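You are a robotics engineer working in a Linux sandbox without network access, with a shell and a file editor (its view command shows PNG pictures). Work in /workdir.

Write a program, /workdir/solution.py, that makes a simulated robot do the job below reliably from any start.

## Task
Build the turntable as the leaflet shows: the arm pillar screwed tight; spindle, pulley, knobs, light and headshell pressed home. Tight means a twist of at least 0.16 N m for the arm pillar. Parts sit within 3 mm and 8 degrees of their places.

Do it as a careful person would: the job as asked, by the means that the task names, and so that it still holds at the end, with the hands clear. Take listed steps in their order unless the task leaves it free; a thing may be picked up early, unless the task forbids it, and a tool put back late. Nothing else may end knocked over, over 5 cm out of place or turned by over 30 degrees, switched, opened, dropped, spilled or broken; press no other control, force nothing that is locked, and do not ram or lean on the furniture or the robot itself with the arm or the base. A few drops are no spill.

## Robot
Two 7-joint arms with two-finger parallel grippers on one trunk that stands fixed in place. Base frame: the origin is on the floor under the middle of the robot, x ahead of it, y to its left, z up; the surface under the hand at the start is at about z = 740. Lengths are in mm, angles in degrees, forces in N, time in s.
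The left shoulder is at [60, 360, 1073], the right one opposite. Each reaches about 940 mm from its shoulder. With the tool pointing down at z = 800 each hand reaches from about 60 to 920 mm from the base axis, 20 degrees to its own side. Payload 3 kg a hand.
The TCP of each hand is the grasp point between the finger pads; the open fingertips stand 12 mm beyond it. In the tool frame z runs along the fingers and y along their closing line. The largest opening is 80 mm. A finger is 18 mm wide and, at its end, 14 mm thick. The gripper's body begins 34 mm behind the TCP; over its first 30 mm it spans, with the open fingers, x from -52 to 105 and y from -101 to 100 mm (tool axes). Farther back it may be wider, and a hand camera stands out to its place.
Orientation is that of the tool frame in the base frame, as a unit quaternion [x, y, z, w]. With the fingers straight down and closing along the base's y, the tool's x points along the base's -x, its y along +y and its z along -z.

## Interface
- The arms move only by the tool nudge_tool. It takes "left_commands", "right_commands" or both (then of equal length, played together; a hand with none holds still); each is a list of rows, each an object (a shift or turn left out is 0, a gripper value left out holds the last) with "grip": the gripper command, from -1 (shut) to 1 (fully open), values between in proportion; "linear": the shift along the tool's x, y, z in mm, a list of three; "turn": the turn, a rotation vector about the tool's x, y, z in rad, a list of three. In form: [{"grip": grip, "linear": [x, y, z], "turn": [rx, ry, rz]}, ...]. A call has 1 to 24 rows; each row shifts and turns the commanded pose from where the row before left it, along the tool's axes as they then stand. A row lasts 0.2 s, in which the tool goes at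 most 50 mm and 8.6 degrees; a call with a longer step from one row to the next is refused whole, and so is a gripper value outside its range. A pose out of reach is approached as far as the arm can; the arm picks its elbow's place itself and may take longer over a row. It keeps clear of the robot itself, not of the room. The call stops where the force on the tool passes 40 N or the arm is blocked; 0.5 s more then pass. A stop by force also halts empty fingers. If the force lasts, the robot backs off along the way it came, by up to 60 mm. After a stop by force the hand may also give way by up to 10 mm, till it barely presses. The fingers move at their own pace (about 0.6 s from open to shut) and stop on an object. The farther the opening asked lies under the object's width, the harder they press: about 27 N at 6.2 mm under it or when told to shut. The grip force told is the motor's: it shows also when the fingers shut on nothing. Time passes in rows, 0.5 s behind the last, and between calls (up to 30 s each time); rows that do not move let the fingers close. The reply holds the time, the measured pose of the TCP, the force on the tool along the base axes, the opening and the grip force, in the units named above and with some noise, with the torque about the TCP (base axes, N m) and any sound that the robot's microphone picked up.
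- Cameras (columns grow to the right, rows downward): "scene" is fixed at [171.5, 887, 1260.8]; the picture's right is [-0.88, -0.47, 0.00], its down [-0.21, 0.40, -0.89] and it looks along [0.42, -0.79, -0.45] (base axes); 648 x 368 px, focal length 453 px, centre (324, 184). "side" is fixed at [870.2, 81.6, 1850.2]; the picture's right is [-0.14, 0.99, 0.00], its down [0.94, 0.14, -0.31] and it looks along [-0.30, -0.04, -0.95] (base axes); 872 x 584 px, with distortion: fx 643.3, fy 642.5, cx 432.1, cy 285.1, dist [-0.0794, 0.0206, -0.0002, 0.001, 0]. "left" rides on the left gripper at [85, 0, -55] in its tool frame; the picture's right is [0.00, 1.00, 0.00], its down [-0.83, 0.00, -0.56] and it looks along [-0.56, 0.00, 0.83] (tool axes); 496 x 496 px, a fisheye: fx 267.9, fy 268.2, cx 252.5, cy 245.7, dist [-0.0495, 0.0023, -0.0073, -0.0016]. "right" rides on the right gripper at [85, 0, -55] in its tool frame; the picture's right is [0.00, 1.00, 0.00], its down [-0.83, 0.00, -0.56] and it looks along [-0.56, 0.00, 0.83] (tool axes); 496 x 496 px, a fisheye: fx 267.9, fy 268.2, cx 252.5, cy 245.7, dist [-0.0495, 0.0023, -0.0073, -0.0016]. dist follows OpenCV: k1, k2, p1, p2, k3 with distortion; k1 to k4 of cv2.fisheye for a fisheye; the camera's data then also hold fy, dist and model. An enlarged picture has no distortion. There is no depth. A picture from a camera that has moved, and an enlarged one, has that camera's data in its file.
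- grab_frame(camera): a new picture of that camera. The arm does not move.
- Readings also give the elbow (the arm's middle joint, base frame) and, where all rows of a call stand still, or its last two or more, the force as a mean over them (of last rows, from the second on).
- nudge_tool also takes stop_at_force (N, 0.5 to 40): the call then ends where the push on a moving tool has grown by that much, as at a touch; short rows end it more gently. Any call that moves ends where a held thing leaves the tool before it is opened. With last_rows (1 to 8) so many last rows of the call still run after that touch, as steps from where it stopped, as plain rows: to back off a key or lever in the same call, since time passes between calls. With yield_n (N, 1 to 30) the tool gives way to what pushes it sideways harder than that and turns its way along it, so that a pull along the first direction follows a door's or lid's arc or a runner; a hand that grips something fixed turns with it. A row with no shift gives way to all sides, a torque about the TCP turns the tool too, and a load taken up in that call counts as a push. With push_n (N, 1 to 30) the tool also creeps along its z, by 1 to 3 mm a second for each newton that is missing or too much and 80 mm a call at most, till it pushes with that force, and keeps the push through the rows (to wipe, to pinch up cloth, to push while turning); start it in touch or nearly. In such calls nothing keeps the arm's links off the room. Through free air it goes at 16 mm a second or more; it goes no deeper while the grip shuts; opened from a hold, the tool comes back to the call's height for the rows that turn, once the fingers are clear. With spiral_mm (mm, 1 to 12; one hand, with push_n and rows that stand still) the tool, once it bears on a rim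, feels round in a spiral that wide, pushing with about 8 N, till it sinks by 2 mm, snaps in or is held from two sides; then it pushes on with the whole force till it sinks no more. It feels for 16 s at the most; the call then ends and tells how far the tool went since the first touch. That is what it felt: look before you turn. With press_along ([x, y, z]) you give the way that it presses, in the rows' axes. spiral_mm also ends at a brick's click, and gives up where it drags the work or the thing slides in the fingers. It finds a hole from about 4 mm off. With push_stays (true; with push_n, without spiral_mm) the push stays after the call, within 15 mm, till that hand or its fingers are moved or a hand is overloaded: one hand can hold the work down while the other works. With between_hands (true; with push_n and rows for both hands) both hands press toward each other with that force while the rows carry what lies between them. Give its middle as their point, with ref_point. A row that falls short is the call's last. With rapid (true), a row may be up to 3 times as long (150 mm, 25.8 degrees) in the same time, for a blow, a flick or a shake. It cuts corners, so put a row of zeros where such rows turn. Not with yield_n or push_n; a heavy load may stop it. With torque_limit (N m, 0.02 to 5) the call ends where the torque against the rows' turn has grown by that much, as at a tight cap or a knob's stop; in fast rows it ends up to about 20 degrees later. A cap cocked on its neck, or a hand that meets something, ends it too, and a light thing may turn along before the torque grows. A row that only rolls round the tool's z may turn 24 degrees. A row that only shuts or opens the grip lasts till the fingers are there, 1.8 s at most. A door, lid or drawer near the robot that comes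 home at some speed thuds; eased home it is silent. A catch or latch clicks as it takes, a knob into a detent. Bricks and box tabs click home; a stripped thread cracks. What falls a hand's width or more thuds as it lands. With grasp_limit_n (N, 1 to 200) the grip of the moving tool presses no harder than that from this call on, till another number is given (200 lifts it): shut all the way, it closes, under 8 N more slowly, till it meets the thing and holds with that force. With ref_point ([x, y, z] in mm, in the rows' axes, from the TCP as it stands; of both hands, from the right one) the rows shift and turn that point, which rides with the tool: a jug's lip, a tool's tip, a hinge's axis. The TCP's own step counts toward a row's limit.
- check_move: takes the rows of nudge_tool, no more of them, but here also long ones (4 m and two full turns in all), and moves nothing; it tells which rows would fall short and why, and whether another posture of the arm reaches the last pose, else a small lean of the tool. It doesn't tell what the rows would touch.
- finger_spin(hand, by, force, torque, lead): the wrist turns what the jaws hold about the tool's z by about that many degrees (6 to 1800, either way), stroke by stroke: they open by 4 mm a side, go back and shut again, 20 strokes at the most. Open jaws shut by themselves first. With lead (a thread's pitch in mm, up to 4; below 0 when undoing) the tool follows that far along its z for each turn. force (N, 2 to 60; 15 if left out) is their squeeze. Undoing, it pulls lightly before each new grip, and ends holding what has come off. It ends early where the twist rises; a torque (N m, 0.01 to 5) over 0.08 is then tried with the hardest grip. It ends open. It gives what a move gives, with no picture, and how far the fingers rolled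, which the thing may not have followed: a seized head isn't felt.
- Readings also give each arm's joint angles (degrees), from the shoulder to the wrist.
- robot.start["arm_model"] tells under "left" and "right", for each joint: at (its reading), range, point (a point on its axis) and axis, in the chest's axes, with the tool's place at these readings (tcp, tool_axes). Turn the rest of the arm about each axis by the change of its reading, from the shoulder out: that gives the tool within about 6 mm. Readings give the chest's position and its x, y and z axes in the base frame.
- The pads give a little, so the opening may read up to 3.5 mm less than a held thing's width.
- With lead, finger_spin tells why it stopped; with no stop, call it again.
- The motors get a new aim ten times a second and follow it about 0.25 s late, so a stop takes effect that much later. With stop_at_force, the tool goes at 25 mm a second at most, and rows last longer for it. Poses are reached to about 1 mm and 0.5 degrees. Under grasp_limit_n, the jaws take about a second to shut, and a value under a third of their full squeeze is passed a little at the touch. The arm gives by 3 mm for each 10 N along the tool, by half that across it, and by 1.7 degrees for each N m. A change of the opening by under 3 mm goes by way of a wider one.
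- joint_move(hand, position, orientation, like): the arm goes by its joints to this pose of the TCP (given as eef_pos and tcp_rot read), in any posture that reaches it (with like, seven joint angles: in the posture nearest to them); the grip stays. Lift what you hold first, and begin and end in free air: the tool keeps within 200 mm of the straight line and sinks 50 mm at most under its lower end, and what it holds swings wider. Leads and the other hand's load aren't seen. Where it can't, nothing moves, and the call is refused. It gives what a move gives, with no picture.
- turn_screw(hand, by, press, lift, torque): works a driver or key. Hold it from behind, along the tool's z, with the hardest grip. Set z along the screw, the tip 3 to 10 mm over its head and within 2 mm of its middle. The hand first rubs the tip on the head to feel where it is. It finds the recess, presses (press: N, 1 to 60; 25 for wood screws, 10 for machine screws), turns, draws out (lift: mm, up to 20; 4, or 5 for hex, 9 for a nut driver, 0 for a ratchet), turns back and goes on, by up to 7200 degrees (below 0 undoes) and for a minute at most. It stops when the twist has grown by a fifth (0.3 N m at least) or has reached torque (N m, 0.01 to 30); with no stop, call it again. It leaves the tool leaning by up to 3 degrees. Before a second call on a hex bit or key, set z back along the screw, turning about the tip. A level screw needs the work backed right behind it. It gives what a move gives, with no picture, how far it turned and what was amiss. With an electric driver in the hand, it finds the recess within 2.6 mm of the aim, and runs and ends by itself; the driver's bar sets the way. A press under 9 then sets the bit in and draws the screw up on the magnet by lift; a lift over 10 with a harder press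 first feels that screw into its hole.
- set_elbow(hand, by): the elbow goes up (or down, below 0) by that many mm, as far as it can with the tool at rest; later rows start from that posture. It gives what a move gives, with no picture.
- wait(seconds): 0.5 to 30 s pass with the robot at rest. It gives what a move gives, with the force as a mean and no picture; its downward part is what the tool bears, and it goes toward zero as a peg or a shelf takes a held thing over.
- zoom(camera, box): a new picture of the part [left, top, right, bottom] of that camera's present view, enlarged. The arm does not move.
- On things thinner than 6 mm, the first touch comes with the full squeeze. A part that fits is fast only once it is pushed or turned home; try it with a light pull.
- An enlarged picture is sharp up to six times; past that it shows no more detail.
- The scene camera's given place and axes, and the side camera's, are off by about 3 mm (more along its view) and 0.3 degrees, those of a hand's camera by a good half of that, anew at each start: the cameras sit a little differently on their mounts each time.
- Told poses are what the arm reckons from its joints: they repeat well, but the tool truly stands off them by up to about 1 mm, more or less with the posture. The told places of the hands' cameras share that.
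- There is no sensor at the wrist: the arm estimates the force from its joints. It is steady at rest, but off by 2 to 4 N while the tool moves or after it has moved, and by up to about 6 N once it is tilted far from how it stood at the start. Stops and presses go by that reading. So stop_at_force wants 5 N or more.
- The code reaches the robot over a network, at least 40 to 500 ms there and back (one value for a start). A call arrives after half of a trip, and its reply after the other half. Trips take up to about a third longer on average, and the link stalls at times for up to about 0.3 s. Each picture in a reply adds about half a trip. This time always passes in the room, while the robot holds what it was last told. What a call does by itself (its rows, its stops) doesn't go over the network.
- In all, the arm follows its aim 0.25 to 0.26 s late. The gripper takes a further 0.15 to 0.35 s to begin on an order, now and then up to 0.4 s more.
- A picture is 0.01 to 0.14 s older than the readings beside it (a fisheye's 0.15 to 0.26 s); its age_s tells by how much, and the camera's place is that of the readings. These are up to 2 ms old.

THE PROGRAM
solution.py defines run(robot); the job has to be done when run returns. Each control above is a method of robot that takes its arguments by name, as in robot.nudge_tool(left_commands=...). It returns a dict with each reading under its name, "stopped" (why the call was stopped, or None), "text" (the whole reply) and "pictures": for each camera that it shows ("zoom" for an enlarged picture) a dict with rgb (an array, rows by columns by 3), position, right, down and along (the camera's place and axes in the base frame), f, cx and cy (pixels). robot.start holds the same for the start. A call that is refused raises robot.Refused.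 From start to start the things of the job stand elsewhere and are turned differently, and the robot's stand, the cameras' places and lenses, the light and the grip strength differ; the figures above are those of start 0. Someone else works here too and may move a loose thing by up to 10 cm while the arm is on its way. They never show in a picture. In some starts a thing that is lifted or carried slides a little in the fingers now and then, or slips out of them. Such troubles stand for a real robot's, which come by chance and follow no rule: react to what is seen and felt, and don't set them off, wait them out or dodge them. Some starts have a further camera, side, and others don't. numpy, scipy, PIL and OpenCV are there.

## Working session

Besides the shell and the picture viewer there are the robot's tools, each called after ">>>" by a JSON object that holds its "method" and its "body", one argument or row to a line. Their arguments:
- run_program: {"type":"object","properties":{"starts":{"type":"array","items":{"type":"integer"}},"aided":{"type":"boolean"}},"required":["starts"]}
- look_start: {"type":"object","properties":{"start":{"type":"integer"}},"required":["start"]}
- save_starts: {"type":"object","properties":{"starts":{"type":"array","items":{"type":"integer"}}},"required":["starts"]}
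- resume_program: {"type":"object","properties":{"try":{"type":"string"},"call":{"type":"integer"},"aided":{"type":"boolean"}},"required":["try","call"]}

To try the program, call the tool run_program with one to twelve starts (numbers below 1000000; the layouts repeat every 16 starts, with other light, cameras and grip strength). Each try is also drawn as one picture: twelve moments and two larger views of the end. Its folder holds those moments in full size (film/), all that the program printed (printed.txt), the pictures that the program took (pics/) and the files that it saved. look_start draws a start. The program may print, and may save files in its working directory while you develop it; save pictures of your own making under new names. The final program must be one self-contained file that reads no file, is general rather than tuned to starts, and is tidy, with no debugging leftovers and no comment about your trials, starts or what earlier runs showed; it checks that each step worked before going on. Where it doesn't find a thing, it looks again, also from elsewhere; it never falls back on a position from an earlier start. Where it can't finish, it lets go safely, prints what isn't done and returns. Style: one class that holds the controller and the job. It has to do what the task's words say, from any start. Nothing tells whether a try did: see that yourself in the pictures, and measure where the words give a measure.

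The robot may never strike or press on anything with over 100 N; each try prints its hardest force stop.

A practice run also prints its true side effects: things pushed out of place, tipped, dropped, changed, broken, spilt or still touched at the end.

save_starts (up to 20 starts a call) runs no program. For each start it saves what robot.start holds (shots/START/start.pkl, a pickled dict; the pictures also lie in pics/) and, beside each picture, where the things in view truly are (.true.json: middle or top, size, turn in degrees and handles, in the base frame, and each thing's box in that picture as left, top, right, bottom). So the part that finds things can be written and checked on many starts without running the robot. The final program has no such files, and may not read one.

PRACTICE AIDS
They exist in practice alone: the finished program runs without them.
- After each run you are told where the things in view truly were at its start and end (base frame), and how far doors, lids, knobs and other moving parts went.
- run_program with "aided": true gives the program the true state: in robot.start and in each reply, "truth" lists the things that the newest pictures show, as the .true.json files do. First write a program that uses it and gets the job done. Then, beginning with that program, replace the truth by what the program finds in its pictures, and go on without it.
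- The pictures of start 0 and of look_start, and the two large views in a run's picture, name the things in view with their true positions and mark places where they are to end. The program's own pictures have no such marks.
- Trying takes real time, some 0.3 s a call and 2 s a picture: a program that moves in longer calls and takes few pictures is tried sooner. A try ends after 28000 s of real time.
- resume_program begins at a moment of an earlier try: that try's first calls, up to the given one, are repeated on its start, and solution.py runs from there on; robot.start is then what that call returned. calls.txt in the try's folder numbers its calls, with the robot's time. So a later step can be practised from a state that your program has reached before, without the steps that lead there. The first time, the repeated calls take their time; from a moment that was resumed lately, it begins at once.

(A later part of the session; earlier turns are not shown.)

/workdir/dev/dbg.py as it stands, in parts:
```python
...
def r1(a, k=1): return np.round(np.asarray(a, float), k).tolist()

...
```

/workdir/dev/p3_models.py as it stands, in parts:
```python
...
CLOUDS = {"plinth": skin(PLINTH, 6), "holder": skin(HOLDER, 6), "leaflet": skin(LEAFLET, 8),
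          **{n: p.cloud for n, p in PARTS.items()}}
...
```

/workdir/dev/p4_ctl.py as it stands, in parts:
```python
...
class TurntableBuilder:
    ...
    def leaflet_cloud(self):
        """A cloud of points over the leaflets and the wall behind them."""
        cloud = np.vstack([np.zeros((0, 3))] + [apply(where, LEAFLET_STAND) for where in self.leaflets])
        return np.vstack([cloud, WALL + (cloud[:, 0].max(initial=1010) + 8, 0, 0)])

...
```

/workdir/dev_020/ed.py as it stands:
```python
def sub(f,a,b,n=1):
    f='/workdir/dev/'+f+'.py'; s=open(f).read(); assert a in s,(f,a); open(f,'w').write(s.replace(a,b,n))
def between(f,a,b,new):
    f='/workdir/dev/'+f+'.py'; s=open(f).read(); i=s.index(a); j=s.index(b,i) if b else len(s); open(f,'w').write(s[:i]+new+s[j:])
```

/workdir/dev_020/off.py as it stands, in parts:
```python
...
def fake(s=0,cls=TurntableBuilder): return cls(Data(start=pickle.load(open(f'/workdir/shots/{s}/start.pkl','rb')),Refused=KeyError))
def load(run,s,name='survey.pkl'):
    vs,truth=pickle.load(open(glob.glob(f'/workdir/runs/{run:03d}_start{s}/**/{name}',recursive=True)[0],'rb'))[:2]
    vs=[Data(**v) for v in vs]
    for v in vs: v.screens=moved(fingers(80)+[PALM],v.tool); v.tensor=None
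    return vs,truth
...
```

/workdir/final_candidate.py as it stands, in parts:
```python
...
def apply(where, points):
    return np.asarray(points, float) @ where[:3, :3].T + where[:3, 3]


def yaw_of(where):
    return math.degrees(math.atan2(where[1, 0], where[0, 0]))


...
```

```bash
cd /workdir && cat dev/p2_vis.py dev/p2b_find.py dev/dbg.py dev/drop.py dev/res.py dev/off.py dev/ed.py lg.py; nproc; free -g
```

```text
# ---------------------------------------------------------------- fitting shapes to pictures

def project(view, points):
    """Pixels of base-frame points in an enlarged picture; points behind the camera land far outside."""
    local = (points - view.eye) @ view.axes.T
    depth = np.maximum(local[..., 2:], 1e-3)
    return view.focal * local[..., :2] / depth + view.centre


def in_picture(view, pixels, border=3):
    return ((pixels >= border) & (pixels < np.array(view.rgb.shape[1::-1]) - border)).all(-1)


def sample(image, pixels):
    """Interpolated values of an image at a two-dimensional array of pixels."""
    grid = np.clip(pixels, -9, 9999).astype(np.float32)
    return cv2.remap(image, grid[..., 0], grid[..., 1], cv2.INTER_LINEAR)


def shades(rgb):
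    """Log brightness, redness and blueness, which a colour cast or a shadow only shifts."""
    log = np.log(rgb.astype(np.float32) + 10)
    return np.dstack([log.mean(2), log[..., 0] - log[..., 1], log[..., 2] - log[..., 1]])


def edge_tensor(view):
    """The colour structure tensor of a picture, in units of the picture's own grain."""
    if view.tensor is None:
        image = cv2.GaussianBlur(shades(view.rgb) * np.float32([1, 1.2, 1.2]), (0, 0), 1.2)
        gx, gy = cv2.Sobel(image, -1, 1, 0, scale=0.125), cv2.Sobel(image, -1, 0, 1, scale=0.125)
        tensor = np.dstack([(gx * gx).sum(2), (gx * gy).sum(2), (gy * gy).sum(2)])
        grain = np.sqrt(np.percentile(tensor[..., 0] + tensor[..., 2], 40))
        view.tensor = tensor / np.float32(np.clip(2.5 * grain, 0.006, 0.02)) ** 2
    return view.tensor


def edge_field(view, blur):
    """Edge directions as doubled angles with lengths up to 1, spread over some pixels."""
    xx, xy, yy = np.moveaxis(edge_tensor(view), 2, 0)
    field = np.dstack([xx - yy, 2 * xy]) / (xx + yy + 2)[..., None]
    return cv2.GaussianBlur(field, (0, 0), blur) * np.float32(math.hypot(1, blur / 1.6))


def outline(view, shape, where, spacing, screens=()):
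    """The visible edge points of a placed shape and their tangents, in the shape's own frame."""
    back = inv(where)
    eye = apply(back, view.eye)
    points, tangents = (np.vstack(part) for part in zip(*(solid_edges(s, eye, spacing) for s in shape)))
    keep = in_picture(view, project(view, apply(where, points)))
    points, tangents = points[keep], tangents[keep]
    keep = ~hidden(points, eye, shape + moved(view.screens + list(screens), back))
    return points[keep], tangents[keep]


def edge_normals(view, points, tangents):
    """The pixels of edge points and the edge's unit normal at each."""
    pixels = project(view, points)
    along = unit(project(view, points + 0.1 * tangents) - pixels)
    return pixels, np.stack([-along[..., 1], along[..., 0]], -1)


def search(views, shape, guesses, reach, step, rises=(0,), spacing=1.5, screens=()):
    """The pose, on a grid of shifts from some guesses, whose outline meets most edges."""
    span = np.arange(-reach, reach + step / 2, step)
    offsets = np.array(list(itertools.product(span, span, rises)))
    best_score, best = -1.0, guesses[0]
    fields = [edge_field(v, max(1.0, 0.5 * step * v.focal / norm(v.eye - best[:3, 3]))) for v in views]
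    for where in guesses:
        score, count = np.zeros(len(offsets)), 0
        for view, field in zip(views, fields):
            points, tangents = outline(view, shape, where, spacing, screens)
            if len(points):
                points = apply(where, points)
                nx, ny = edge_normals(view, points, tangents @ where[:3, :3].T)[1].T
                found = sample(field, project(view, points + offsets[:, None]))
                score += found[..., 0] @ (nx * nx - ny * ny) + found[..., 1] @ (2 * nx * ny)
                count += len(points)
        if count and score.max() / count > best_score:
            best_score, best = score.max() / count, shifted(where, offsets[score.argmax()])
    return best


def nearest_edges(view, pixels, normals, window):
    """For each outline point: the offset to the likeliest edge along its normal, and its strength."""
    steps = np.arange(-2.5 * window - 1, 2.5 * window + 1.1, 0.5)
    xx, xy, yy = np.moveaxis(sample(edge_tensor(view), pixels[:, None] + steps[:, None] * normals[:, None]), 2, 0)
    nx, ny = normals[:, :1], normals[:, 1:]
    across = np.maximum(xx * nx * nx + 2 * xy * nx * ny + yy * ny * ny, 0)
    response = np.sqrt(across)
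    excess = np.maximum(response - 1.5 * np.sqrt(np.maximum(xx + yy - across, 0)), 0)
    strength = (excess ** 2 / (excess ** 2 + 1))[:, 1:-1]
    before, here, after = response[:, :-2], response[:, 1:-1], response[:, 2:]
    merit = strength * ((here >= before) & (here > after)) * np.exp(-0.5 * (steps[1:-1] / window) ** 2)
    pick = np.arange(len(pixels)), merit.argmax(1)
    bend = np.minimum(before[pick] - 2 * here[pick] + after[pick], -1e-6)
    offset = steps[1:-1][pick[1]] + np.clip(0.25 * (before[pick] - after[pick]) / bend, -0.25, 0.25)
    return offset, strength[pick] * (merit[pick] > 0)


def refine(views, shape, start, spread, prior=None, axes=None, window=1.0, spacing=1.0, screens=()):
    """Fit a shape to the edges in some pictures; returns its pose and the share of its outline that was met.

    spread holds the expected distance from the prior pose along and about the given axes (mm, degrees).
    Each picture may also be off a little as a whole, as the arm's reckoning is.
    """
    prior = start if prior is None else prior
    axes = np.eye(3) if axes is None else axes
    stiffness = np.r_[1 / np.array(spread[:3]), 1 / np.radians(spread[3:]), np.full(2 * len(views), 1 / 0.15)] ** 2
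    where, slack, share = start.copy(), np.zeros((len(views), 2)), 0.0
    for round_ in range(9):
        if round_ % 4 == 0:
            outlines = [outline(view, shape, where, spacing, screens) for view in views]
        away = np.r_[(where[:3, 3] - prior[:3, 3]) @ axes,
                     Rotation.from_matrix(where[:3, :3] @ prior[:3, :3].T).as_rotvec() @ axes, slack.ravel()]
        matrix, pull, met, count = np.diag(stiffness), -stiffness * away, 0.0, 0
        for index, (view, (points, tangents)) in enumerate(zip(views, outlines)):
            if len(points) < 8:
                continue
            points = apply(where, points)
            pixels, normals = edge_normals(view, points, tangents @ where[:3, :3].T)
            scale = view.focal / ((points - view.eye) @ view.axes[2])
            width = max(1.2, max(0.2, window * 0.65 ** round_) * np.median(scale))
            offset, strength = nearest_edges(view, pixels + slack[index] * scale[:, None], normals, width)
            weight = strength / (1 + (offset / (0.6 * width)) ** 2) ** 2 * 30 / len(points) / 0.1 ** 2
            tilt = (normals * (pixels - view.centre)).sum(1, keepdims=True) / view.focal
            outward = normals @ view.axes[:2] - tilt * view.axes[2]
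            rows = np.zeros((len(points), len(stiffness)))
            rows[:, :3], rows[:, 3:6] = outward @ axes, np.cross(points - where[:3, 3], outward) @ axes
            rows[:, 6 + 2 * index:8 + 2 * index] = normals
            matrix += rows.T @ (rows * weight[:, None])
            pull += rows.T @ (weight * offset / scale)
            met, count = met + (strength * (np.abs(offset) < 1.3 * width)).sum(), count + len(points)
        step = np.linalg.solve(matrix, pull)
        where = pose(where[:3, 3] + axes @ step[:3],
                     Rotation.from_rotvec(axes @ step[3:6]).as_matrix() @ where[:3, :3])
        slack += step[6:].reshape(-1, 2)
        share = met / max(count, 20)
    return where, share



# ---------------------------------------------------------------- finding things on the table

def overhead(view, area, height):
    """A picture redrawn as a map of a level plane: the map, which of its cells are seen, and where it belongs."""
    cells = np.stack(np.mgrid[0:area.size[0]:8, 0:area.size[1]:8], -1)
    points = np.dstack([area.corner + area.step * cells, np.full(cells.shape[:2], height)])
    seen = in_picture(view, project(view, points), 8) & (unit(view.eye - points)[..., 2] > 0.55)
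    seen[seen] = ~hidden(points[seen], view.eye, view.screens)
    if not seen.any():
        return None
    low, high = cells[seen].min(0), np.minimum(cells[seen].max(0) + 1, area.size)
    plane = np.c_[(0, area.step, 0), (area.step, 0, 0), np.r_[area.corner + area.step * low, height] - view.eye]
    camera = np.array([(view.focal, 0, view.centre[0]), (0, view.focal, view.centre[1]), (0, 0, 1)])
    size = tuple(int(n) for n in high - low)[::-1]
    rgb = cv2.warpPerspective(view.rgb, camera @ view.axes @ plane, size, borderMode=cv2.BORDER_REFLECT,
                              flags=cv2.INTER_LINEAR | cv2.WARP_INVERSE_MAP)
    seen = seen[low[0] // 8:high[0] // 8 + 1, low[1] // 8:high[1] // 8 + 1].astype(np.float32)
    return Data(rgb=rgb, tensor=None, seen=cv2.resize(seen, size) > 0.9, cells=np.s_[low[0]:high[0], low[1]:high[1]])


def edge_map(area, height):
    """The edges that the pictures of an area agree on in a level plane."""
    if height not in area.maps:
        total, count = np.zeros((*area.size, 2), np.float32), np.full((*area.size, 1), 0.3, np.float32)
        for flat in filter(None, (overhead(view, area, height) for view in area.views)):
            total[flat.cells] += edge_field(flat, 1.0) * flat.seen[..., None]
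            count[flat.cells] += flat.seen[..., None]
        area.maps[height] = total / count
    return area.maps[height]


def map_area(views, low, high, step=1.25):
    return Data(views=views, corner=np.array(low, float), step=step, maps={},
                size=np.ceil((np.array(high) - low) / step).astype(int))


def candidates(area, shape, resting, yaws, free, count):
    """The poses, shifted and turned from a resting pose, at which the level edges of a shape fit a map best."""
    eye = apply(inv(resting), resting[:3, 3] + (0.1, 0.1, 1500))
    points, tangents = (np.vstack(part) for part in zip(*(solid_edges(s, eye, area.step) for s in shape)))
    keep = ~hidden(points, eye, shape)
    points, tangents = apply(resting, points[keep]), tangents[keep] @ resting[:3, :3].T
    keep = np.abs(tangents[:, 2]) < 0.5
    points, tangents, levels = points[keep], tangents[keep], 4 * np.round(points[keep, 2] / 4)
    half = int(norm(points[:, :2], axis=1).max() / area.step) + 2
    best, best_yaw = np.full(area.size, -9.0, np.float32), np.zeros(area.size)
    for yaw in yaws:
        cells = np.round(points @ turn("z", yaw).T / area.step).astype(int)[:, :2] + half
        x, y, _ = (tangents @ turn("z", yaw).T).T
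        score = np.zeros(area.size, np.float32)
        for level, channel in itertools.product(np.unique(levels), (0, 1)):
            kernel = np.zeros((2 * half + 1, 2 * half + 1), np.float32)
            np.add.at(kernel, tuple(cells[levels == level].T), (x * x - y * y, -2 * x * y)[channel][levels == level])
            score += cv2.filter2D(edge_map(area, level)[..., channel], -1, kernel, borderType=cv2.BORDER_CONSTANT)
        best_yaw[score > best], best = yaw, np.maximum(best, score)
    best[~free] = -9
    peaks = np.argwhere((best == cv2.dilate(best, np.ones((13, 13)))) & (best > 0))
    peaks = peaks[np.argsort(-best[tuple(peaks.T)])[:count]]
    return [upright(*(area.corner + area.step * peak), 0, best_yaw[tuple(peak)]) @ resting for peak in peaks]


def best_views(views, middle, radius, count):
    """The pictures that show a ball most sharply, one from each standpoint."""
    chosen = []
    for view in sorted(views, key=lambda v: norm(v.eye - middle) ** 2 / v.focal):
        border = min(radius * view.focal / norm(view.eye - middle), 25)
        if in_picture(view, project(view, middle), border) and not hidden(middle[None], view.eye, view.screens)[0] \
                and all(norm(view.eye - other.eye) > 5 for other in chosen):
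            chosen.append(view)
    return chosen[:count]


def colour_of(views, where, cloud, screens):
    """The median shades of what the pictures show of a placed shape."""
    points = apply(where, cloud[::1 + len(cloud) // 300] * (0.85, 0.85, 1))
    found = [np.zeros((0, 3))]
    for view in views:
        pixels = project(view, points)
        pixels = pixels[in_picture(view, pixels) & ~hidden(points, view.eye, view.screens + screens)]
        if len(pixels):
            found.append(shades(sample(view.rgb, pixels[None]))[0])
    return np.median(np.vstack(found), 0) if len(found) > 1 else np.full(3, 99.0)


import pickle as _pickle, time as _time
TRUE = {"turntable plinth": "plinth", "turntable parts holder": "holder"}
def true_pose(t):
    n = TRUE.get(t["name"], t["name"])
    if n not in SHAPES: return None, None
    x, y, _ = t["centre"]; z = t["foot_top_z"][0]
    yaw = t["yaw"] if n not in PARTS or PARTS[n].turns else 0
    if n == "plinth": z += 44
    if n == "holder": z += 20
    w = upright(x, y, z, yaw)
    if n == "tonearm": w = w @ pose((0, 30.5, 0))
    if n == "leaflet": w = w @ pose((0, -98, 0))
    return n, w
def r1(a, k=1): return np.round(np.asarray(a, float), k).tolist()

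import sys as _sys
_refine = refine; _dbg = []
def refine(views, shape, start, spread, **o):
    w, share = _refine(views, shape, start, spread, **o)
    f = _sys._getframe(1)
    if f.f_code.co_name == "<genexpr>": f = f.f_back
    c, n = f.f_code.co_name, f.f_locals.get("name")
    label = {"calibrate": "pads", "measure_part": n, "measure_held": f"held {n}", "measure_seated": f"seated {n}", "measure_plinth": "plinth wide" if "prior" in o else "plinth near"}.get(c)
    if label and _dbg: _dbg[-1].fit(label, views, shape, start, spread, w, share, **o)
    return w, share

class Debug(TurntableBuilder):
    def __init__(s, robot):
        _dbg.append(s)
        super().__init__(robot); s.n = 0; s.truth = {}; s.raw = {}; s.k = 0; s.take(robot.start); s.logf = open("log.txt", "w"); s.t0 = _time.time(); s.states = {}
    def log(s, *a): print(f"#{s.n}", *a, file=s.logf, flush=True)
    def take(s, r):
        for t in r.get("truth") or []:
            n, w = true_pose(t)
            if n: s.truth[n] = w; s.raw[n] = t
    def call(s, control, **a):
        r = super().call(control, **a); s.n += 1; s.take(r)
        if r.get("stopped") or r.get("heard") or control == "finger_spin": s.log(f"  {control} stopped={str(r.get('stopped'))[:170]} heard={r.get('heard')}", r.get("fingers rolled", ""), [s.opening(h) for h in SIDES])
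        if "spiral_mm" in a: s.log("  SPIRAL", [v for k, v in r.items() if "first touch" in k])
        return r
    def fit(s, label, views, shape, start, spread, w, share, **o):
        ref = o.get("prior", start); A = o.get("axes", np.eye(3))
        rot = Rotation.from_matrix(w[:3, :3] @ ref[:3, :3].T).as_rotvec(degrees=True) @ A
        s.k += 1; n = label.replace("held ", "").replace("seated ", "").replace(" wide", "").replace(" near", "")
        s.log(f"  f{s.k} {label}: {share:.2f} at {r1(w[:3,3])} d {r1((w[:3,3]-ref[:3,3])@A)} rot {r1(rot)}", f"err {r1(w[:3,3]-s.truth[n][:3,3])} tilt {s.raw[n]['tilt']}" if n in s.truth else "")
        v = views[-1]; im = (255 * (v.rgb / 255.) ** .7).astype(np.uint8)
        p, _ = outline(v, shape, w, o.get("spacing", 1.0) * 1.5, o.get("screens", ()))
        for u in project(v, apply(w, p)): cv2.circle(im, (int(u[0] * 8), int(u[1] * 8)), 8, (0, 255, 0), -1, cv2.LINE_AA, 3)
        cv2.putText(im, f"{s.k} {label} {share:.2f}", (4, 20), 0, .7, (255, 255, 0), 2)
        cv2.imwrite(f"f{s.k:03d}.jpg", im[..., ::-1], [cv2.IMWRITE_JPEG_QUALITY, 85])
        return w, share
    def identify(s, views):
        _pickle.dump(([{k: v for k, v in vars(v).items() if k not in ('screens', 'tensor')} for v in views], s.truth, s.fitted), open(f"survey{s.surveys}.pkl", "wb"))
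        t = _time.time(); super().identify(views)
        s.log(f"SURVEY {_time.time()-t:.0f}s", [r1(w[:2, 3], 0) for w in s.leaflets], "doubtful", sorted(s.doubtful - set(s.fitted)), "missing", [n for n in SHAPES if n not in s.place and n != "leaflet"], "off", [(n, r1(w[:3, 3] - s.truth[n][:3, 3])) for n, w in s.place.items() if n in s.truth and gap(w, s.truth[n])[0] > 4])
    def inspect(s, name, point):
        sc, w = super().inspect(name, point)
        s.log(f"  INSPECT {name} {r1(point,0)} -> {sc:.2f}", w is not None and (r1(bounds(name, w)[0]), round(lean_of(w))), {k: s.raw[name][k] for k in ("centre", "tilt", "yaw")} if name in s.raw else "")
        return sc, w
    def seek(s, name, views, low, high, count):
        t = _time.time(); r = super().seek(name, views, low, high, count)
        _pickle.dump(([{k: v for k, v in vars(v).items() if k != 'tensor'} for v in views] if count < 5 else s.surveys, name, low, high, s.raw.get(name), {k: getattr(s, k) for k in KEEP}), open(f"seek{s.n}{chr(115) if count >= 5 else str()}.pkl", "wb"))
        s.log(f"  SEEK {name} {_time.time()-t:.0f}s", [(round(sc, 2), r1(bounds(name, w)[0], 0), round(lean_of(w))) for sc, w in r[:4]], {k: s.raw[name][k] for k in ("centre", "tilt")} if name in s.raw else "")
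        return r
    def install(s, name):
        s.states[s.n] = _pickle.dumps({k: getattr(s, k) for k in KEEP}); _pickle.dump(s.states, open("states.pkl", "wb"))
        s.log(f"INSTALL {name} held={bool(s.held)} sim {s.state['time']:.0f} real {_time.time()-s.t0:.0f}")
        try: super().install(name)
        except Setback as e:
            s.log("SETBACK", e)
            raise
    def next_leg(s, name):
        t = _time.time(); p, final = super().next_leg(name)
        if p.cost == math.inf: return p, final
        s.log(f"  {_time.time()-t:.0f}s lean {lean_of(p.source):.0f} -> {lean_of(p.target):.0f} width {p.grasp.width:.0f} open {p.grasp.opening:.0f}")
        s.log(f"  plan {p.hand} cost {p.cost:.1f} final {final}", r1(hand_angles(p.source @ p.grasp.take), 0), r1(hand_angles(p.target @ p.grasp.hold), 0), r1(p.grasp.take[:3, 3]), r1(p.source[:3, 3], 0), r1(p.target[:3, 3], 0)); return p, final
    def move(s, hand, *route, **o):
        try: super().move(hand, *route, **o)
        finally:
            t = s.tool(hand); d, a = gap(t, route[-1])
            print(hand, r1(t[:3, 3], 0), r1(hand_angles(t), 0), round(s.wrist_turn(hand, t)), round(s.stretch(hand, t)), r1(s.state[hand + "_joint angles"], 0), f"{d:.1f} {a:.1f}", file=open("moves.txt", "a"))
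    def advance(s, hand, home, way, *aa, **kk):
        line, cross, slide = [], [], s.slide
        def traced(*a, **k):
            r = slide(*a, **k); f = s.force(hand); e = home[:3, 3] - s.tool(hand)[:3, 3]; line.append((e @ way, f @ way)); cross.append(r1((e - (e @ way) * way) @ (np.eye(3) if way[2] else s.place['plinth'][:3, :3]))); return r
        s.slide = traced
        try: return super().advance(hand, home, way, *aa, **kk)
        finally:
            del s.slide; s.log("  advance", " ".join(f"{a:.1f}:{line[0][1]-b:.0f}" for a, b in line), "grip", s.opening(hand), s.state[hand + "_gripper_force"]); s.log("  cross", " ".join(f"{c[0]},{c[1] if way[2] else c[2]}" for c in cross[:9]))
KEEP = ("doubtful", "last_known", "camera_error", "place", "leaflets", "table_points", "surveys", "awkward", "fitted", "held", "latched", "posture", "shoulder")

def revive(robot):
    robot.start.setdefault('pictures', {})
    for h in SIDES: robot.start['pictures'][h] = robot.grab_frame(camera=h)['pictures'][h]
    robot.start.setdefault('arm_model', {h: {'point': [0, [60, 360 * SIDES[h], 0]]} for h in SIDES})
    robot.start.update({k: v for k, v in robot.wait(seconds=0.5).items() if k != 'pictures'})

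class Done(Exception): pass
STOP_AT_SLIP = True
def run(robot):
    try: Debug(robot).run()
    except Done: pass

class Dropper(Debug):
    DROP = [n for n in PARTS if n not in ("tonearm", "platter", "idler wheel")]
    LIMIT = 4
    def __init__(s, robot):
        super().__init__(robot); s.dropped = set(); s.rng = np.random.default_rng(int(abs(robot.start["left_eef_pos"][0] * 10)) + SEED); s.local = None
    def line_up(s, seat):
        name, hand = s.held.name, s.held.hand
        if name in s.DROP and name not in s.dropped:
            s.dropped.add(name); part = PARTS[name]
            route = s.way_over(hand, s.tool_for(s.place["plinth"] @ shifted(seat, -(part.entry + 5) * part.way), UP * 35))
            poses = s.path(hand, route[:-1], 20); k = int(s.rng.uniform(0.15, 0.95) * len(poses))
            s.nudge(hand, [row(inv(a) @ b) for a, b in zip(poses[:k], poses[1:k + 1])] or [{}])
            s.log("DROP", name, r1(s.in_hand()[:3, 3], 0)); s.local = name
            s.nudge(hand, [row(pose((0, 0, 0)))| {"grip": 1}])
        super().line_up(seat)
    def survey(s):
        name, s.local = s.local, None
        if name is None: return super().survey()
        s.surveys += 1; s.views = []; near = s.last_known[name][:2]
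        for hand, points in SURVEY.items():
            points = [p for p in points if norm(p - near) < 270]
            if points: s.make_ready(hand)
            for p in points: s.views += s.scan(hand, p)
        _pickle.dump(([{k: v for k, v in vars(v).items() if k not in ('screens', 'tensor')} for v in s.views], s.truth, s.fitted), open(f"survey{s.surveys}.pkl", "wb"))
    def build(s):
        for hand in SIDES: s.calibrate(hand)
        lost = True
        NEEDS = {"platter": "spindle", "record weight": "platter", "tonearm": "arm pillar", "headshell": "tonearm", "counterweight": "tonearm"}
        for name in PARTS:
            if name in NEEDS and NEEDS[name] not in s.fitted: continue
            setbacks = 0
            for _ in range(14):
                try:
                    if lost:
                        s.survey(); s.doubtful.update([name] if setbacks else []); lost = False
                    s.install(name)
                except Setback as setback:
                    print(f"Setback: {setback}.")
                    setbacks, lost = setbacks + 1, lost or isinstance(setback, Missing)
                    if s.local is None and not s.held and name in s.last_known and "to be seen" not in str(setback) and isinstance(setback, Missing): s.local = name
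                if name in s.fitted or setbacks > s.LIMIT: break
            if name not in s.fitted:
                s.log("GIVE UP", name); s.local = None; lost = False
                if s.held: s.put_down(s.held.source)
                s.place.pop(name, None)
SEED = 0
def run(robot): Dropper(robot).run()

def run(robot):
    revive(robot); b = Debug(robot)
    vars(b).update(_pickle.loads(_pickle.load(open(f"/workdir/runs/{RUN}/states.pkl", "rb"))[CALL])); b.n = CALL
    b.lens = {h: robot.start["pictures"][h] for h in SIDES}
    first = [True]; b.calibrate = lambda hand: None; survey = b.survey
    def once():
        if first: first.clear()
        else: survey()
    b.survey = once
    done = list(b.fitted); install = b.install
    def skip(name):
        if name not in done: install(name)
        if name in b.fitted and name == UNTIL: raise Done
    b.install = skip
    try: b.run()
    except Done: pass
import pickle,glob,time,sys,os
for f in ('p0_head','p1_geom','p2_vis','p2b_find','p3_models'): exec(open(f'/workdir/dev/{f}.py').read())
exec(''.join(open(f'/workdir/dev/{f}.py').read() for f in('p4_ctl','p5_find','p6_plan','p7_job')))
exec(open('/workdir/dev/dbg.py').read())
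def fake(s=0,cls=TurntableBuilder): return cls(Data(start=pickle.load(open(f'/workdir/shots/{s}/start.pkl','rb')),Refused=KeyError))
def load(run,s,name='survey.pkl'):
    vs,truth=pickle.load(open(glob.glob(f'/workdir/runs/{run:03d}_start{s}/**/{name}',recursive=True)[0],'rb'))[:2]
    vs=[Data(**v) for v in vs]
    for v in vs: v.screens=moved(fingers(80)+[PALM],v.tool); v.tensor=None
    return vs,truth
def tile(ims,cols,size,out):
    o=[]
    for i in ims:
        k=size/max(i.shape[:2]); i=cv2.resize(i,None,fx=k,fy=k,interpolation=cv2.INTER_AREA if k<1 else cv2.INTER_CUBIC)
        c=np.zeros((size,size,3),np.uint8); c[:i.shape[0],:i.shape[1]]=i[:size,:size]; o.append(c)
    while len(o)%cols: o.append(np.zeros_like(o[0]))
    cv2.imwrite(out,np.vstack([np.hstack(o[i:i+cols]) for i in range(0,len(o),cols)])[...,::-1])
def _p(f): return '/workdir/dev/'+f+('' if f.endswith('.py') else '.py')
def sub(f,a,b,n=1):
    f=_p(f); s=open(f).read(); assert a in s,(f,a); open(f,'w').write(s.replace(a,b,n))
def between(f,a,b,new):
    f=_p(f); s=open(f).read(); i=s.index(a); j=s.index(b,i) if b else len(s); open(f,'w').write(s[:i]+new+s[j:])
import sys,re,glob
for a in sys.argv[1:]:
    r,*s=a.split(':')
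    for d in sorted(glob.glob(f'runs/{int(r):03d}_start{s[0] if s else "*"}')):
        print('==',d); L=open(d+'/log.txt').read().replace('np.float64','').split('\n'); out=[]
        for i,l in enumerate(L):
            l=re.sub(r'\.0\b','',l).replace("'",'')
            if 'INSPECT' in l:
                m=re.match(r'(#\d+) +INSPECT (\D+) \[.*?\] -> (\S+) (.*?) (\{.*)?$',l)
                tr=re.search(r'centre: (\[.*?\]), tilt: (\d+)',l)
                out.append(f"{m[1]} insp {m[2].split()[-1]} {m[3]} {m[4]} true {tr[1] if tr else ''} {tr[2] if tr else ''}" if m else l[:150])
            elif re.search('DROP|SETBACK|GIVE|SPIRAL',l): out.append(l[:130])
            elif 'SURVEY' in l: out.append(re.sub(r'\[\[.*?\]\]','',l)[:200])
            elif ' plan ' in l and ('final False' in l or float(l.split('cost ')[1].split()[0])>12): out.append(re.sub(r'\.0\b','',L[i-1].split(None,2)[2])+' '+l[:125])
            elif 'stopped=' in l and 'stopped=None' not in l and 'finger_spin' not in l: out.append(l[:140])
        print('\n'.join(out))
2
               total        used        free      shared  buff/cache   available
Mem:               3           0           3           0           0           3
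Swap:              0           0           0
```

```bash
cd /workdir && ls runs | tail -30 && ls runs/021_start7 | grep -v '^f[0-9]' && cat runs/021_start7/printed.txt | tail -20 && cat dev/o3.py dev/o6.py dev/o9.py
```

```text
014_start2
014_start4
014_start6
014_start9
015_start3
016_start1
016_start8
017_start0
017_start2
017_start4
017_start6
018_start0
018_start3
019_start12
019_start2
019_start5
019_start9
020_start1
020_start13
020_start6
020_start9
021_start10
021_start11
021_start14
021_start15
021_start28
021_start7
021_start8
022_start10
023_start10
calls.txt
film
film.png
log.txt
moves.txt
pics
printed.txt
seek450.pkl
seek565.pkl
seek616.pkl
solution.py
states.pkl
survey1.pkl
survey2.pkl
survey3.pkl
Setback: the platter has slipped from the left hand.
Setback: the record weight has slipped from the right hand.
The turntable is built.
exec(open('/workdir/dev/off.py').read())
T=pickle.load(open('/workdir/truth16.pkl','rb'))
LEAF={0:(812,53,-88),2:(809,90,-93),4:(912,181,-90)}
def layout(s):
    b=fake(s)
    for t in T[s].values():
        n,w=true_pose(t)
        if n=='leaflet': b.leaflets=[w]
        elif n: b.place[n]=w
    if s in LEAF: x,y,a=LEAF[s]; b.leaflets=[upright(x,y,740,a)]
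    b.leaflets.append(upright(813,820,740,-90)); b.table_points=[w[:2,3] for w in b.place.values()]
    return b
if __name__=='__main__':
  for s in map(int,sys.argv[1:]):
    b=layout(s); out=[]; t0=time.time()
    for n in PARTS:
        if n not in b.place: out.append(n+' n/a'); continue
        for leg in range(3):
            try: p,final=b.next_leg(n)
            except Setback as e: raise
            if p.cost==math.inf: out.append(n+" NONE"); break
            tilt=hand_angles(p.grasp.take)[1]
            if p.cost>10 or not final: out.append(f"{n} {p.hand[0]} c{p.cost:.0f} t{tilt:.0f} y{hand_angles(p.source@p.grasp.take)[0]:.0f} w{b.wrist_turn(p.hand,p.source@p.grasp.take):.0f} o{p.grasp.opening-PARTS[n].opening:.0f} s{b.stretch(p.hand,p.source@p.grasp.take):.0f}"+('' if final else f' relay {r1(p.target[:2,3],0)}'))
            b.place[n]=p.target
            if final: break
        b.fitted.append(n); b.set_plinth(b.place['plinth'])
    print(s,f"{time.time()-t0:.0f}s",len(b.leaflets),'; '.join(out),flush=True)
__name__='x'; exec(open('/workdir/dev/o3.py').read())
def settle(n,w):
    if lean_of(w)<40: return upright(*w[:2,3],TABLE,yaw_of(w))
    r=max(resting_poses(n),key=lambda r:(r[2,:3]@w[2,:3]) if PARTS[n].turns else -abs(lean_of(r)-lean_of(w)))
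    yaw=math.degrees(math.atan2(w[1,2],w[0,2])-math.atan2(r[1,2],r[0,2])) if lying(r) else 0
    return upright(*bounds(n,w)[0][:2],TABLE,yaw)@r
ONLY=os.environ.get('ONLY','')
for s in map(int,sys.argv[1:]):
    b=layout(s); rng=np.random.default_rng(s); out=[]
    for n in PARTS:
        src=b.place.pop(n); seat=b.place['plinth']@PARTS[n].seat
        if n not in('platter','tonearm','idler wheel'):
            ar=map_area([],*TABLE_AREA,2.5); g=b.ground(ar); k=int(bounds(n,np.eye(4))[1]/2.5)+2
            for it in range(3000):
                f=rng.uniform(); xy=src[:2,3]*f+seat[:2,3]*(1-f)+rng.normal(0,30+it/50,2); i,j=((xy-ar.corner)/2.5).astype(int); h=g[i,j]
                if h>0 and (g[i-k:i+k+1,j-k:j+k+1]==h).all(): break
            rs=resting_poses(n)[1:] if n!='counterweight' else [resting_poses(n)[1]]
            w=upright(*xy,h,rng.uniform(0,360))@rs[rng.integers(len(rs))]; b.place[n]=w; o=f'{n}@{h:.0f}:{lean_of(w):.0f}'; t=time.time()
            for leg in range(5 if not ONLY or n in ONLY else 0):
                p,final=b.next_leg(n)
                if p.cost==math.inf:
                    o+=' NONE'; pickle.dump((n,{k:getattr(b,k) for k in KEEP}),open(f'/tmp/none_{s}_{n[-4:]}.pkl','wb')); break
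                o+=f' {p.hand[0]}{p.cost:.0f}({hand_angles(p.source@p.grasp.take)[1]:.0f},{hand_angles(p.target@p.grasp.hold)[1]:.0f})>'+('seat' if final else f'{lean_of(p.target):.0f}')
                if final: break
                b.place[n]=settle(n,p.target)
            else: o+=' LOOP'
            out.append(o+f' {time.time()-t:.0f}s')
        b.fitted.append(n); b.set_plinth(b.place['plinth'])
    print(s,'\n   '.join(out),flush=True)
exec(open('/workdir/dev/off.py').read())
def loadseek(run,s,n):
    vs,name,low,high,raw,st=pickle.load(open(f'/workdir/runs/{run:03d}_start{s}/seek{n}.pkl','rb'))
    b=fake(0); vars(b).update(st); b.place.pop(name,None)
    if isinstance(vs,int): vs,_=load(run,s,f'survey{vs}.pkl')
    else:
        vs=[Data(**v) for v in vs]
        for v in vs: v.tensor=None
    return b,vs,name,low,high,raw
def overlay(v,shape,w,txt='',screens=()):
    im=(255*(v.rgb/255.)**.6).astype(np.uint8)
    if w is not None:
        p,_=outline(v,shape,w,1.2,screens)
        for u in project(v,apply(w,p)): cv2.circle(im,(int(u[0]*8),int(u[1]*8)),7,(0,255,0),-1,cv2.LINE_AA,3)
    cv2.putText(im,txt,(4,22),0,.8,(255,255,0),2); return im
if __name__=='__main__':
    ims=[]
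    for a in sys.argv[1:]:
        b,vs,name,low,high,raw=loadseek(*map(int,a.split(':')))
        sc,w=b.seek(name,vs,low,high,3)[0]
        print(a,name,round(sc,2),round(lean_of(w)),r1(colour_of(vs,w,CLOUDS[name],[]),2),COLOURS[name],refine(vs,SHAPES[name],w,(1,1,1,1,1,1),window=1.5,spacing=1.5)[1])
        ims+=[overlay(vs[0],SHAPES[name],w,f'{a} {sc:.2f}'),overlay(vs[1],SHAPES[name],None)]
    tile(ims,4,450,'pics/m1.png')
```

```bash
cd /workdir && python3 lg.py 21:28 | cut -c1-190; python3 lg.py 20 21:7 21:8 21:11 21:14 21:15 | grep -v SURVEY | cut -c1-150
```

```text
== runs/021_start28
#49 SURVEY 165s  doubtful [counterweight] missing [] off []
#127   nudge_tool stopped=stopped in row 2 (left hand): it sank and bears again, or is held from two sides; the commanded pose is now the me
#127   SPIRAL [[0.1, 0.4, -11.7]]
lean 0 -> 0 width 8 open 32 #134   plan right cost 17.6 final True [50, 20, 0] [59, 20, 0] [0, 0, 53.4] [897, -251, 740] [576, 86, 768]
#199   nudge_tool stopped=stopped in row 22 (right hand): the held thing left the tool; the commanded pose is now the measured one heard=Non
#200 SETBACK the stylus light has slipped from the right hand
#241 SURVEY 50s  doubtful [stylus light, volume knob] missing [stylus light] off []
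#246 insp light 0.50 ([766.5, -187.5, 747.3], 90) true [765, -189, 747] 90
lean 90 -> 90 width 14 open 28 #246   plan right cost 7.9 final False [56, -0, 0] [-180, -0, 0] [-11, 0, 27] [752, -209, 747] [806, -280, 747]
#289 insp light 0.63 ([783, -277.4, 746.8], 90) true [782, -279, 747] 90
lean 90 -> 0 width 14 open 28 #289   plan right cost 16 final True [-180, -45, 0] [40, 45, 0] [-9.3, 0, 45] [808, -277, 747] [623, -17, 773]
#384 insp knob 0.46 ([709.3, 344.4, 749.3], 0) true [710, 345, 749] 0
lean 0 -> 0 width 30 open 54 #429   plan right cost 23.5 final False [26, -25, 0] [-118, -25, 0] [0, 0, 22.7] [560, -366, 740] [660, 260, 740]
#473 insp pillar 0.71 ([659.6, 258.9, 766.7], 0) true [660, 260, 766] 0
#516 SETBACK the arm pillar does not get tight
#556 SURVEY 63s  doubtful [arm pillar, tonearm] missing [] off []
#562 insp pillar 0.69 ([718.8, 115.9, 811.6], 0) true [719, 116, 810] 0
lean 0 -> 0 width 31 open 55 #689   plan right cost 15.6 final True [2, 25, 0] [59, 25, 0] [0, 0, 22.2] [913, -313, 737] [574, 85, 827]
#696 SETBACK the record weight is not where it was
#738 SURVEY 41s  doubtful [] missing [] off []
#744 insp weight 0.57 ([912.9, -314.7, 751.2], 0) true [911, -315, 751] 0
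lean 0 -> 0 width 31 open 55 #744   plan right cost 14.1 final True [2, 20, 0] [58, 20, 0] [0, 0, 21.9] [913, -315, 740] [574, 85, 828]
#761 SETBACK the record weight is not where it was
#803 SURVEY 45s  doubtful [headshell] missing [] off []
#809 insp weight 0.65 ([912.9, -314.9, 751.8], 0) true [911, -315, 751] 0
lean 0 -> 0 width 31 open 55 #809   plan right cost 14.1 final True [2, 20, 0] [58, 20, 0] [0, 0, 21.9] [913, -315, 741] [573, 85, 827]
#870   nudge_tool stopped=stopped in row 8 (left hand): the held thing left the tool; the commanded pose is now the measured one heard=None 
#871 SETBACK the tonearm has slipped from the left hand
#912 SURVEY 38s  doubtful [tonearm] missing [] off []
#917 insp tonearm 0.50 ([583.9, -189.9, 772.8], 0) true [583, -191, 773] 90
#1025 SETBACK the right hand did not get where it should: it fell short
#1026 SETBACK the right hand did not get where it should: it fell short
#1027 SETBACK the right hand did not get where it should: it fell short
#1053 insp counterweight 0.66 ([674.9, -315.9, 750.9], 0) true [674, -316, 751] 90
lean 0 -> 0 width 22 open 46 #1053   plan right cost 25.8 final True [-2, 15, 0] [83, 15, -0] [0, 0, 15.9] [675, -316, 740] [722, 144, 821]
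#1067 SETBACK the right hand did not get where it should: it fell short
#1068 SETBACK the right hand did not get where it should: it fell short
#1069 SETBACK the right hand did not get where it should: it fell short
#1095 insp counterweight 0.66 ([676.3, -314.7, 751.1], 0) true [675, -316, 751] 90
lean 0 -> 0 width 22 open 46 #1095   plan right cost 26.6 final False [-2, -35, 0] [180, -35, 0] [0, 0, 17] [676, -315, 740] [560, 320, 740]
#1140 insp counterweight 0.68 ([561.4, 320, 751.7], 0) true [561, 320, 751] 90
#1156   nudge_tool stopped=stopped in row 14 (left hand): the held thing left the tool; the commanded pose is now the measured one heard=thu
#1157 SETBACK the counterweight has slipped from the left hand
#1197 SURVEY 28s  doubtful [counterweight] missing [] off []
#1203 insp counterweight 0.67 ([523.1, 318.7, 751.4], 0) true [523, 319, 751] 90
#1220 SETBACK the counterweight has slipped from the left hand
#1260 SURVEY 23s  doubtful [] missing [] off []
#1266 insp counterweight 0.60 ([758.8, 196.1, 751.2], 0) true [758, 196, 751] 90
#1266 SETBACK there is no way to take the counterweight to its seat
== runs/020_start1
#122   nudge_tool stopped=stopped in row 2 (left hand): it sank and bears again, or is held from two sides; the commanded pose is now the me
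#122   SPIRAL [[-0.5, 3.9, -13.9]]
lean 0 -> 0 width 19 open 43 #220   plan left cost 13.3 final True [-54, 15, 0] [-17, 15, -0] [0, 0, 16.4] [876, 220, 739] [480, 44, 784]
#562   nudge_tool stopped=stopped in row 2 (right hand): it sank and bears again, or is held from two sides; the commanded pose is now the m
#562   SPIRAL [[-0.4, -3.9, 0.3]]
#574 insp counterweight 0.61 ([474, -317.4, 751.6], 0) true [475, -318, 751] 90
== runs/020_start13
#122   nudge_tool stopped=stopped in row 2 (left hand): it sank and bears again, or is held from two sides; the commanded pose is now the me
#122   SPIRAL [[-1.3, 3, -14]]
lean 0 -> 0 width 8 open 32 #130   plan right cost 21.5 final True [34, 30, 0] [29, 30, -0] [0, 0, 45.9] [913, -195, 741] [700, 78, 768]
lean 0 -> 0 width 19 open 29 #263   plan left cost 38.1 final True [-30, 30, -0] [-51, 30, -0] [-0, -2.5, 21.8] [922, 344, 741] [806, 27, 784]
#344   nudge_tool stopped=stopped in row 2 (right hand): it sank and bears again, or is held from two sides; the commanded pose is now the m
#344   SPIRAL [[0.2, 0.7, -1.4]]
#514   nudge_tool stopped=stopped in row 8 (right hand): the held thing left the tool; the commanded pose is now the measured one heard=None
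#515 SETBACK the tonearm has slipped from the right hand
#563 insp tonearm 0.53 ([642.4, -154.5, 773.7], 0) true [642, -154, 773] 90
#600   nudge_tool stopped=stopped in row 2 (right hand): it sank and bears again, or is held from two sides; the commanded pose is now the m
#600   SPIRAL [[-1.2, 0.2, -15.5]]
#648   nudge_tool stopped=stopped in row 2 (left hand): it sank and bears again, or is held from two sides; the commanded pose is now the me
#648   SPIRAL [[-2.6, -0.5, 0]]
#666   nudge_tool stopped=stopped in row 8 (right hand): the force on the tool changed by as much as was asked; the commanded pose now lies 
#666 SETBACK the hand met something on its way down to the counterweight
#714 insp counterweight 0.66 ([659.1, -268.7, 751.2], 0) true [657, -269, 751] 90
== runs/020_start6
#125   nudge_tool stopped=stopped in row 2 (left hand): it sank and bears again, or is held from two sides; the commanded pose is now the me
#125   SPIRAL [[0.3, 1.3, -12.4]]
lean 0 -> 0 width 19 open 65 #265   plan left cost 42.7 final True [-62, 30, -0] [-67, 30, -0] [18, -0, 20.4] [907, 315, 741] [692, 139, 784]
#325   nudge_tool stopped=stopped in row 8 (right hand): the held thing left the tool; the commanded pose is now the measured one heard=None
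#326 SETBACK the arm pillar has slipped from the right hand
#374 insp pillar 0.78 ([734.5, -276.4, 766.2], 0) true [735, -275, 766] 0
#591   nudge_tool stopped=stopped in row 2 (right hand): it sank and bears again, or is held from two sides; the commanded pose is now the m
#591   SPIRAL [[0.5, 0.8, -15]]
lean 0 -> 0 width 18 open 42 #599   plan right cost 5.1 final False [32, 0, 0] [-135, -0, 0] [0, -5, 15.5] [583, -317, 740] [400, -140, 740]
#613   nudge_tool stopped=stopped in row 9 (right hand): the held thing left the tool; the commanded pose is now the measured one heard=None
#614 SETBACK the headshell has slipped from the right hand
#662 insp headshell 0.44 ([472.7, -175.4, 748.5], 85) true [473, -174, 749] 90
lean 85 -> 5 width 47 open 61 #662   plan left cost 14 final False [-115, 30, 0] [-115, -50, -0] [-7.2, 0.2, 18.5] [468, -185, 748] [400, -141, 741]
#710 insp headshell 0.48 ([398.9, -141.2, 750.5], 0) true [399, -141, 750] 90
#771   nudge_tool stopped=stopped in row 13 (right hand): the held thing left the tool; the commanded pose is now the measured one heard=thu
#772 SETBACK the counterweight has slipped from the right hand
#818 insp counterweight 0.75 ([685.9, -264.7, 751.1], 0) true [686, -264, 751] 90
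== runs/020_start9
#124   nudge_tool stopped=stopped in row 2 (left hand): it sank and bears again, or is held from two sides; the commanded pose is now the me
#124   SPIRAL [[-3.2, 1.8, -13.9]]
lean 0 -> 0 width 31 open 77 #443   plan right cost 79.1 final True [-126, -55, -0] [144, -55, 0] [18, 4.1, 25.4] [934, -209, 739] [656, 127, 827]
#510 SETBACK the right hand did not get where it should: it fell short
#584 insp headshell 0.43 ([575.8, -242.9, 750.3], 0) true [575, -244, 750] 90
== runs/021_start7
#125   nudge_tool stopped=stopped in row 2 (left hand): it sank and bears again, or is held from two sides; the commanded pose is now the me
#125   SPIRAL [[-4, 2.9, -13.9]]
#333   nudge_tool stopped=stopped in row 2 (right hand): it sank and bears again, or is held from two sides; the commanded pose is now the m
#333   SPIRAL [[2.6, 1.7, -7]]
#403   nudge_tool stopped=stopped in row 10 (left hand): the held thing left the tool; the commanded pose is now the measured one heard=None
#404 SETBACK the platter has slipped from the left hand
#450 insp platter 0.83 ([568.7, 325.4, 760.6], 0) true [569, 325, 760] 0
#518   nudge_tool stopped=stopped in row 9 (right hand): the held thing left the tool; the commanded pose is now the measured one heard=None
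#519 SETBACK the record weight has slipped from the right hand
#565 insp weight 0.65 ([665.7, -333.7, 751.3], 0) true [667, -334, 751] 0
#616 insp tonearm 0.60 ([608.2, -211.2, 773.5], 0) true [608, -212, 773] 90
#697   nudge_tool stopped=stopped in row 2 (right hand): it sank and bears again, or is held from two sides; the commanded pose is now the m
#697   SPIRAL [[4.8, 0.7, -0.3]]
lean 0 -> 0 width 22 open 32 #704   plan right cost 18.2 final True [2, 0, 0] [-0, 0, -0] [0, 0, 17] [653, -271, 741] [739, -47, 821]
== runs/021_start8
#125   nudge_tool stopped=stopped in row 2 (left hand): it sank and bears again, or is held from two sides; the commanded pose is now the me
#125   SPIRAL [[0.1, 2.4, -10.2]]
#395 SETBACK the platter is not where it was
#441 insp platter 0.80 ([520.2, 432.8, 759.9], 0) true [521, 433, 760] 0
== runs/021_start11
#85   nudge_tool stopped=stopped in row 2 (left hand): it sank and bears again, or is held from two sides; the commanded pose is now the mea
#85   SPIRAL [[-2, 0.9, -0.9]]
#130   nudge_tool stopped=stopped in row 2 (left hand): it sank and bears again, or is held from two sides; the commanded pose is now the me
#130   SPIRAL [[-2.8, 2.6, -14.1]]
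#194 insp light 0.76 ([385.5, -148.1, 766.3], 0) true [385, -148, 765] 0
#318   nudge_tool stopped=stopped in row 2 (left hand): it sank and bears again, or is held from two sides; the commanded pose is now the me
#318   SPIRAL [[-1.2, 1.8, -9.6]]
#581   SPIRAL [[0.1, -2.1, 0.4]]
#593 SETBACK the headshell does not go in
#616 SETBACK the headshell does not go in
== runs/021_start14
#123   nudge_tool stopped=stopped in row 2 (left hand): it sank and bears again, or is held from two sides; the commanded pose is now the me
#123   SPIRAL [[-3.2, 1.6, -13.6]]
#313 SETBACK the arm pillar is not where it was
#361 insp pillar 0.80 ([802.4, -83.4, 766.4], 0) true [801, -83, 766] 0
#579   nudge_tool stopped=stopped in row 2 (right hand): it sank and bears again, or is held from two sides; the commanded pose is now the m
#579   SPIRAL [[-0.3, -0.5, -15.1]]
== runs/021_start15
#125   nudge_tool stopped=stopped in row 2 (left hand): it sank and bears again, or is held from two sides; the commanded pose is now the me
#125   SPIRAL [[-3.6, 3.1, -13.7]]
#540 insp headshell 0.17 ([461.2, -277.1, 750.4], 0) true [462, -277, 750] 90
#547 insp headshell 0.09 ([630.4, -279.8, 768], 85) true [462, -277, 750] 90
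#552 insp headshell 0.12 ([552.8, -195.2, 750.7], 166) true [462, -277, 750] 90
#557 insp headshell 0.08 ([628.8, -272.4, 769.9], 176) true [462, -277, 750] 90
#562 insp headshell 0.16 ([560.7, -224, 748.5], 85) true [462, -277, 750] 90
#562 SETBACK the headshell is not to be seen
#611 insp headshell 0.21 ([461.4, -277.4, 750.3], 0) true [462, -277, 750] 90
#619 insp headshell 0.09 ([608, -165.8, 750.4], 166) true [462, -277, 750] 90
#627 insp headshell 0.19 ([461.3, -277.4, 750.2], 0) true [462, -277, 750] 90
#635 insp headshell 0.15 ([602.4, -168.9, 748.5], 85) true [462, -277, 750] 90
#640 insp headshell 0.14 ([766.4, -214.6, 748.5], 85) true [462, -277, 750] 90
#640 SETBACK the headshell is not to be seen
#689 insp headshell 0.29 ([461.5, -277.8, 750.3], 0) true [462, -277, 750] 90
#696 insp headshell 0.19 ([559.6, -251.5, 748.6], 85) true [462, -277, 750] 90
#704 insp headshell 0.17 ([559.7, -250.3, 748.7], 85) true [462, -277, 750] 90
```

```bash
cd /workdir && cat > dev/o10.py <<'EOF'
exec(open('/workdir/dev/off.py').read())
st=pickle.loads(pickle.load(open('/workdir/runs/021_start28/states.pkl','rb'))[1260])
b=fake(0); vars(b).update(st)
def plan_map(b,out,marks=()):
    im=np.full((1000,1500,3),255,np.uint8)
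    def px(p): return (int(750-p[1]),int(1150-p[0]))
    for c in [b.leaflet_cloud()]+[apply(w,CLOUDS[n]) for n,w in b.place.items()]:
        for p in c[np.argsort(c[:,2])]:
            h=np.clip((p[2]-740)/120,0,1); cv2.circle(im,px(p),2,(int(255*(1-h)),100,int(255*h)),-1)
    for p,col in marks: cv2.circle(im,px(p),4,col,-1)
    cv2.imwrite(out,im)
if __name__=='__main__':
    print({n:r1(w[:3,3]) for n,w in b.place.items()}, yaw_of(b.place['counterweight']),yaw_of(b.place['plinth']),[(r1(w[:3,3]),yaw_of(w)) for w in b.leaflets])
    plan_map(b,'pics/m1.png')
EOF
python3 dev/o10.py
```

```text
{'plinth': [611.9, 72.2, 784.5], 'holder': [584.1, -157.7, 759.9], 'motor pulley': [533.8, 116.0, 784.9], 'idler wheel': [551.2, 139.0, 784.9], 'spindle': [573.3, 85.4, 768.7], 'stylus light': [620.1, -18.6, 773.3], 'pitch knob': [662.8, -16.2, 784.2], 'volume knob': [482.6, 9.6, 784.7], 'arm pillar': [718.7, 116.6, 784.4], 'arm rest': [708.8, 42.3, 772.2], 'platter': [573.3, 85.3, 787.7], 'record weight': [573.5, 85.2, 827.7], 'tonearm': [718.8, 116.5, 818.4], 'headshell': [703.1, -2.0, 817.2], 'counterweight': [757.6, 196.9, 740.4]} -35.173335300411416 -7.526006384569867 [([792.8, 39.9, 738.9], -88.1317721672822), ([811.7, 822.8, 739.1], -89.87929279745796)]
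```

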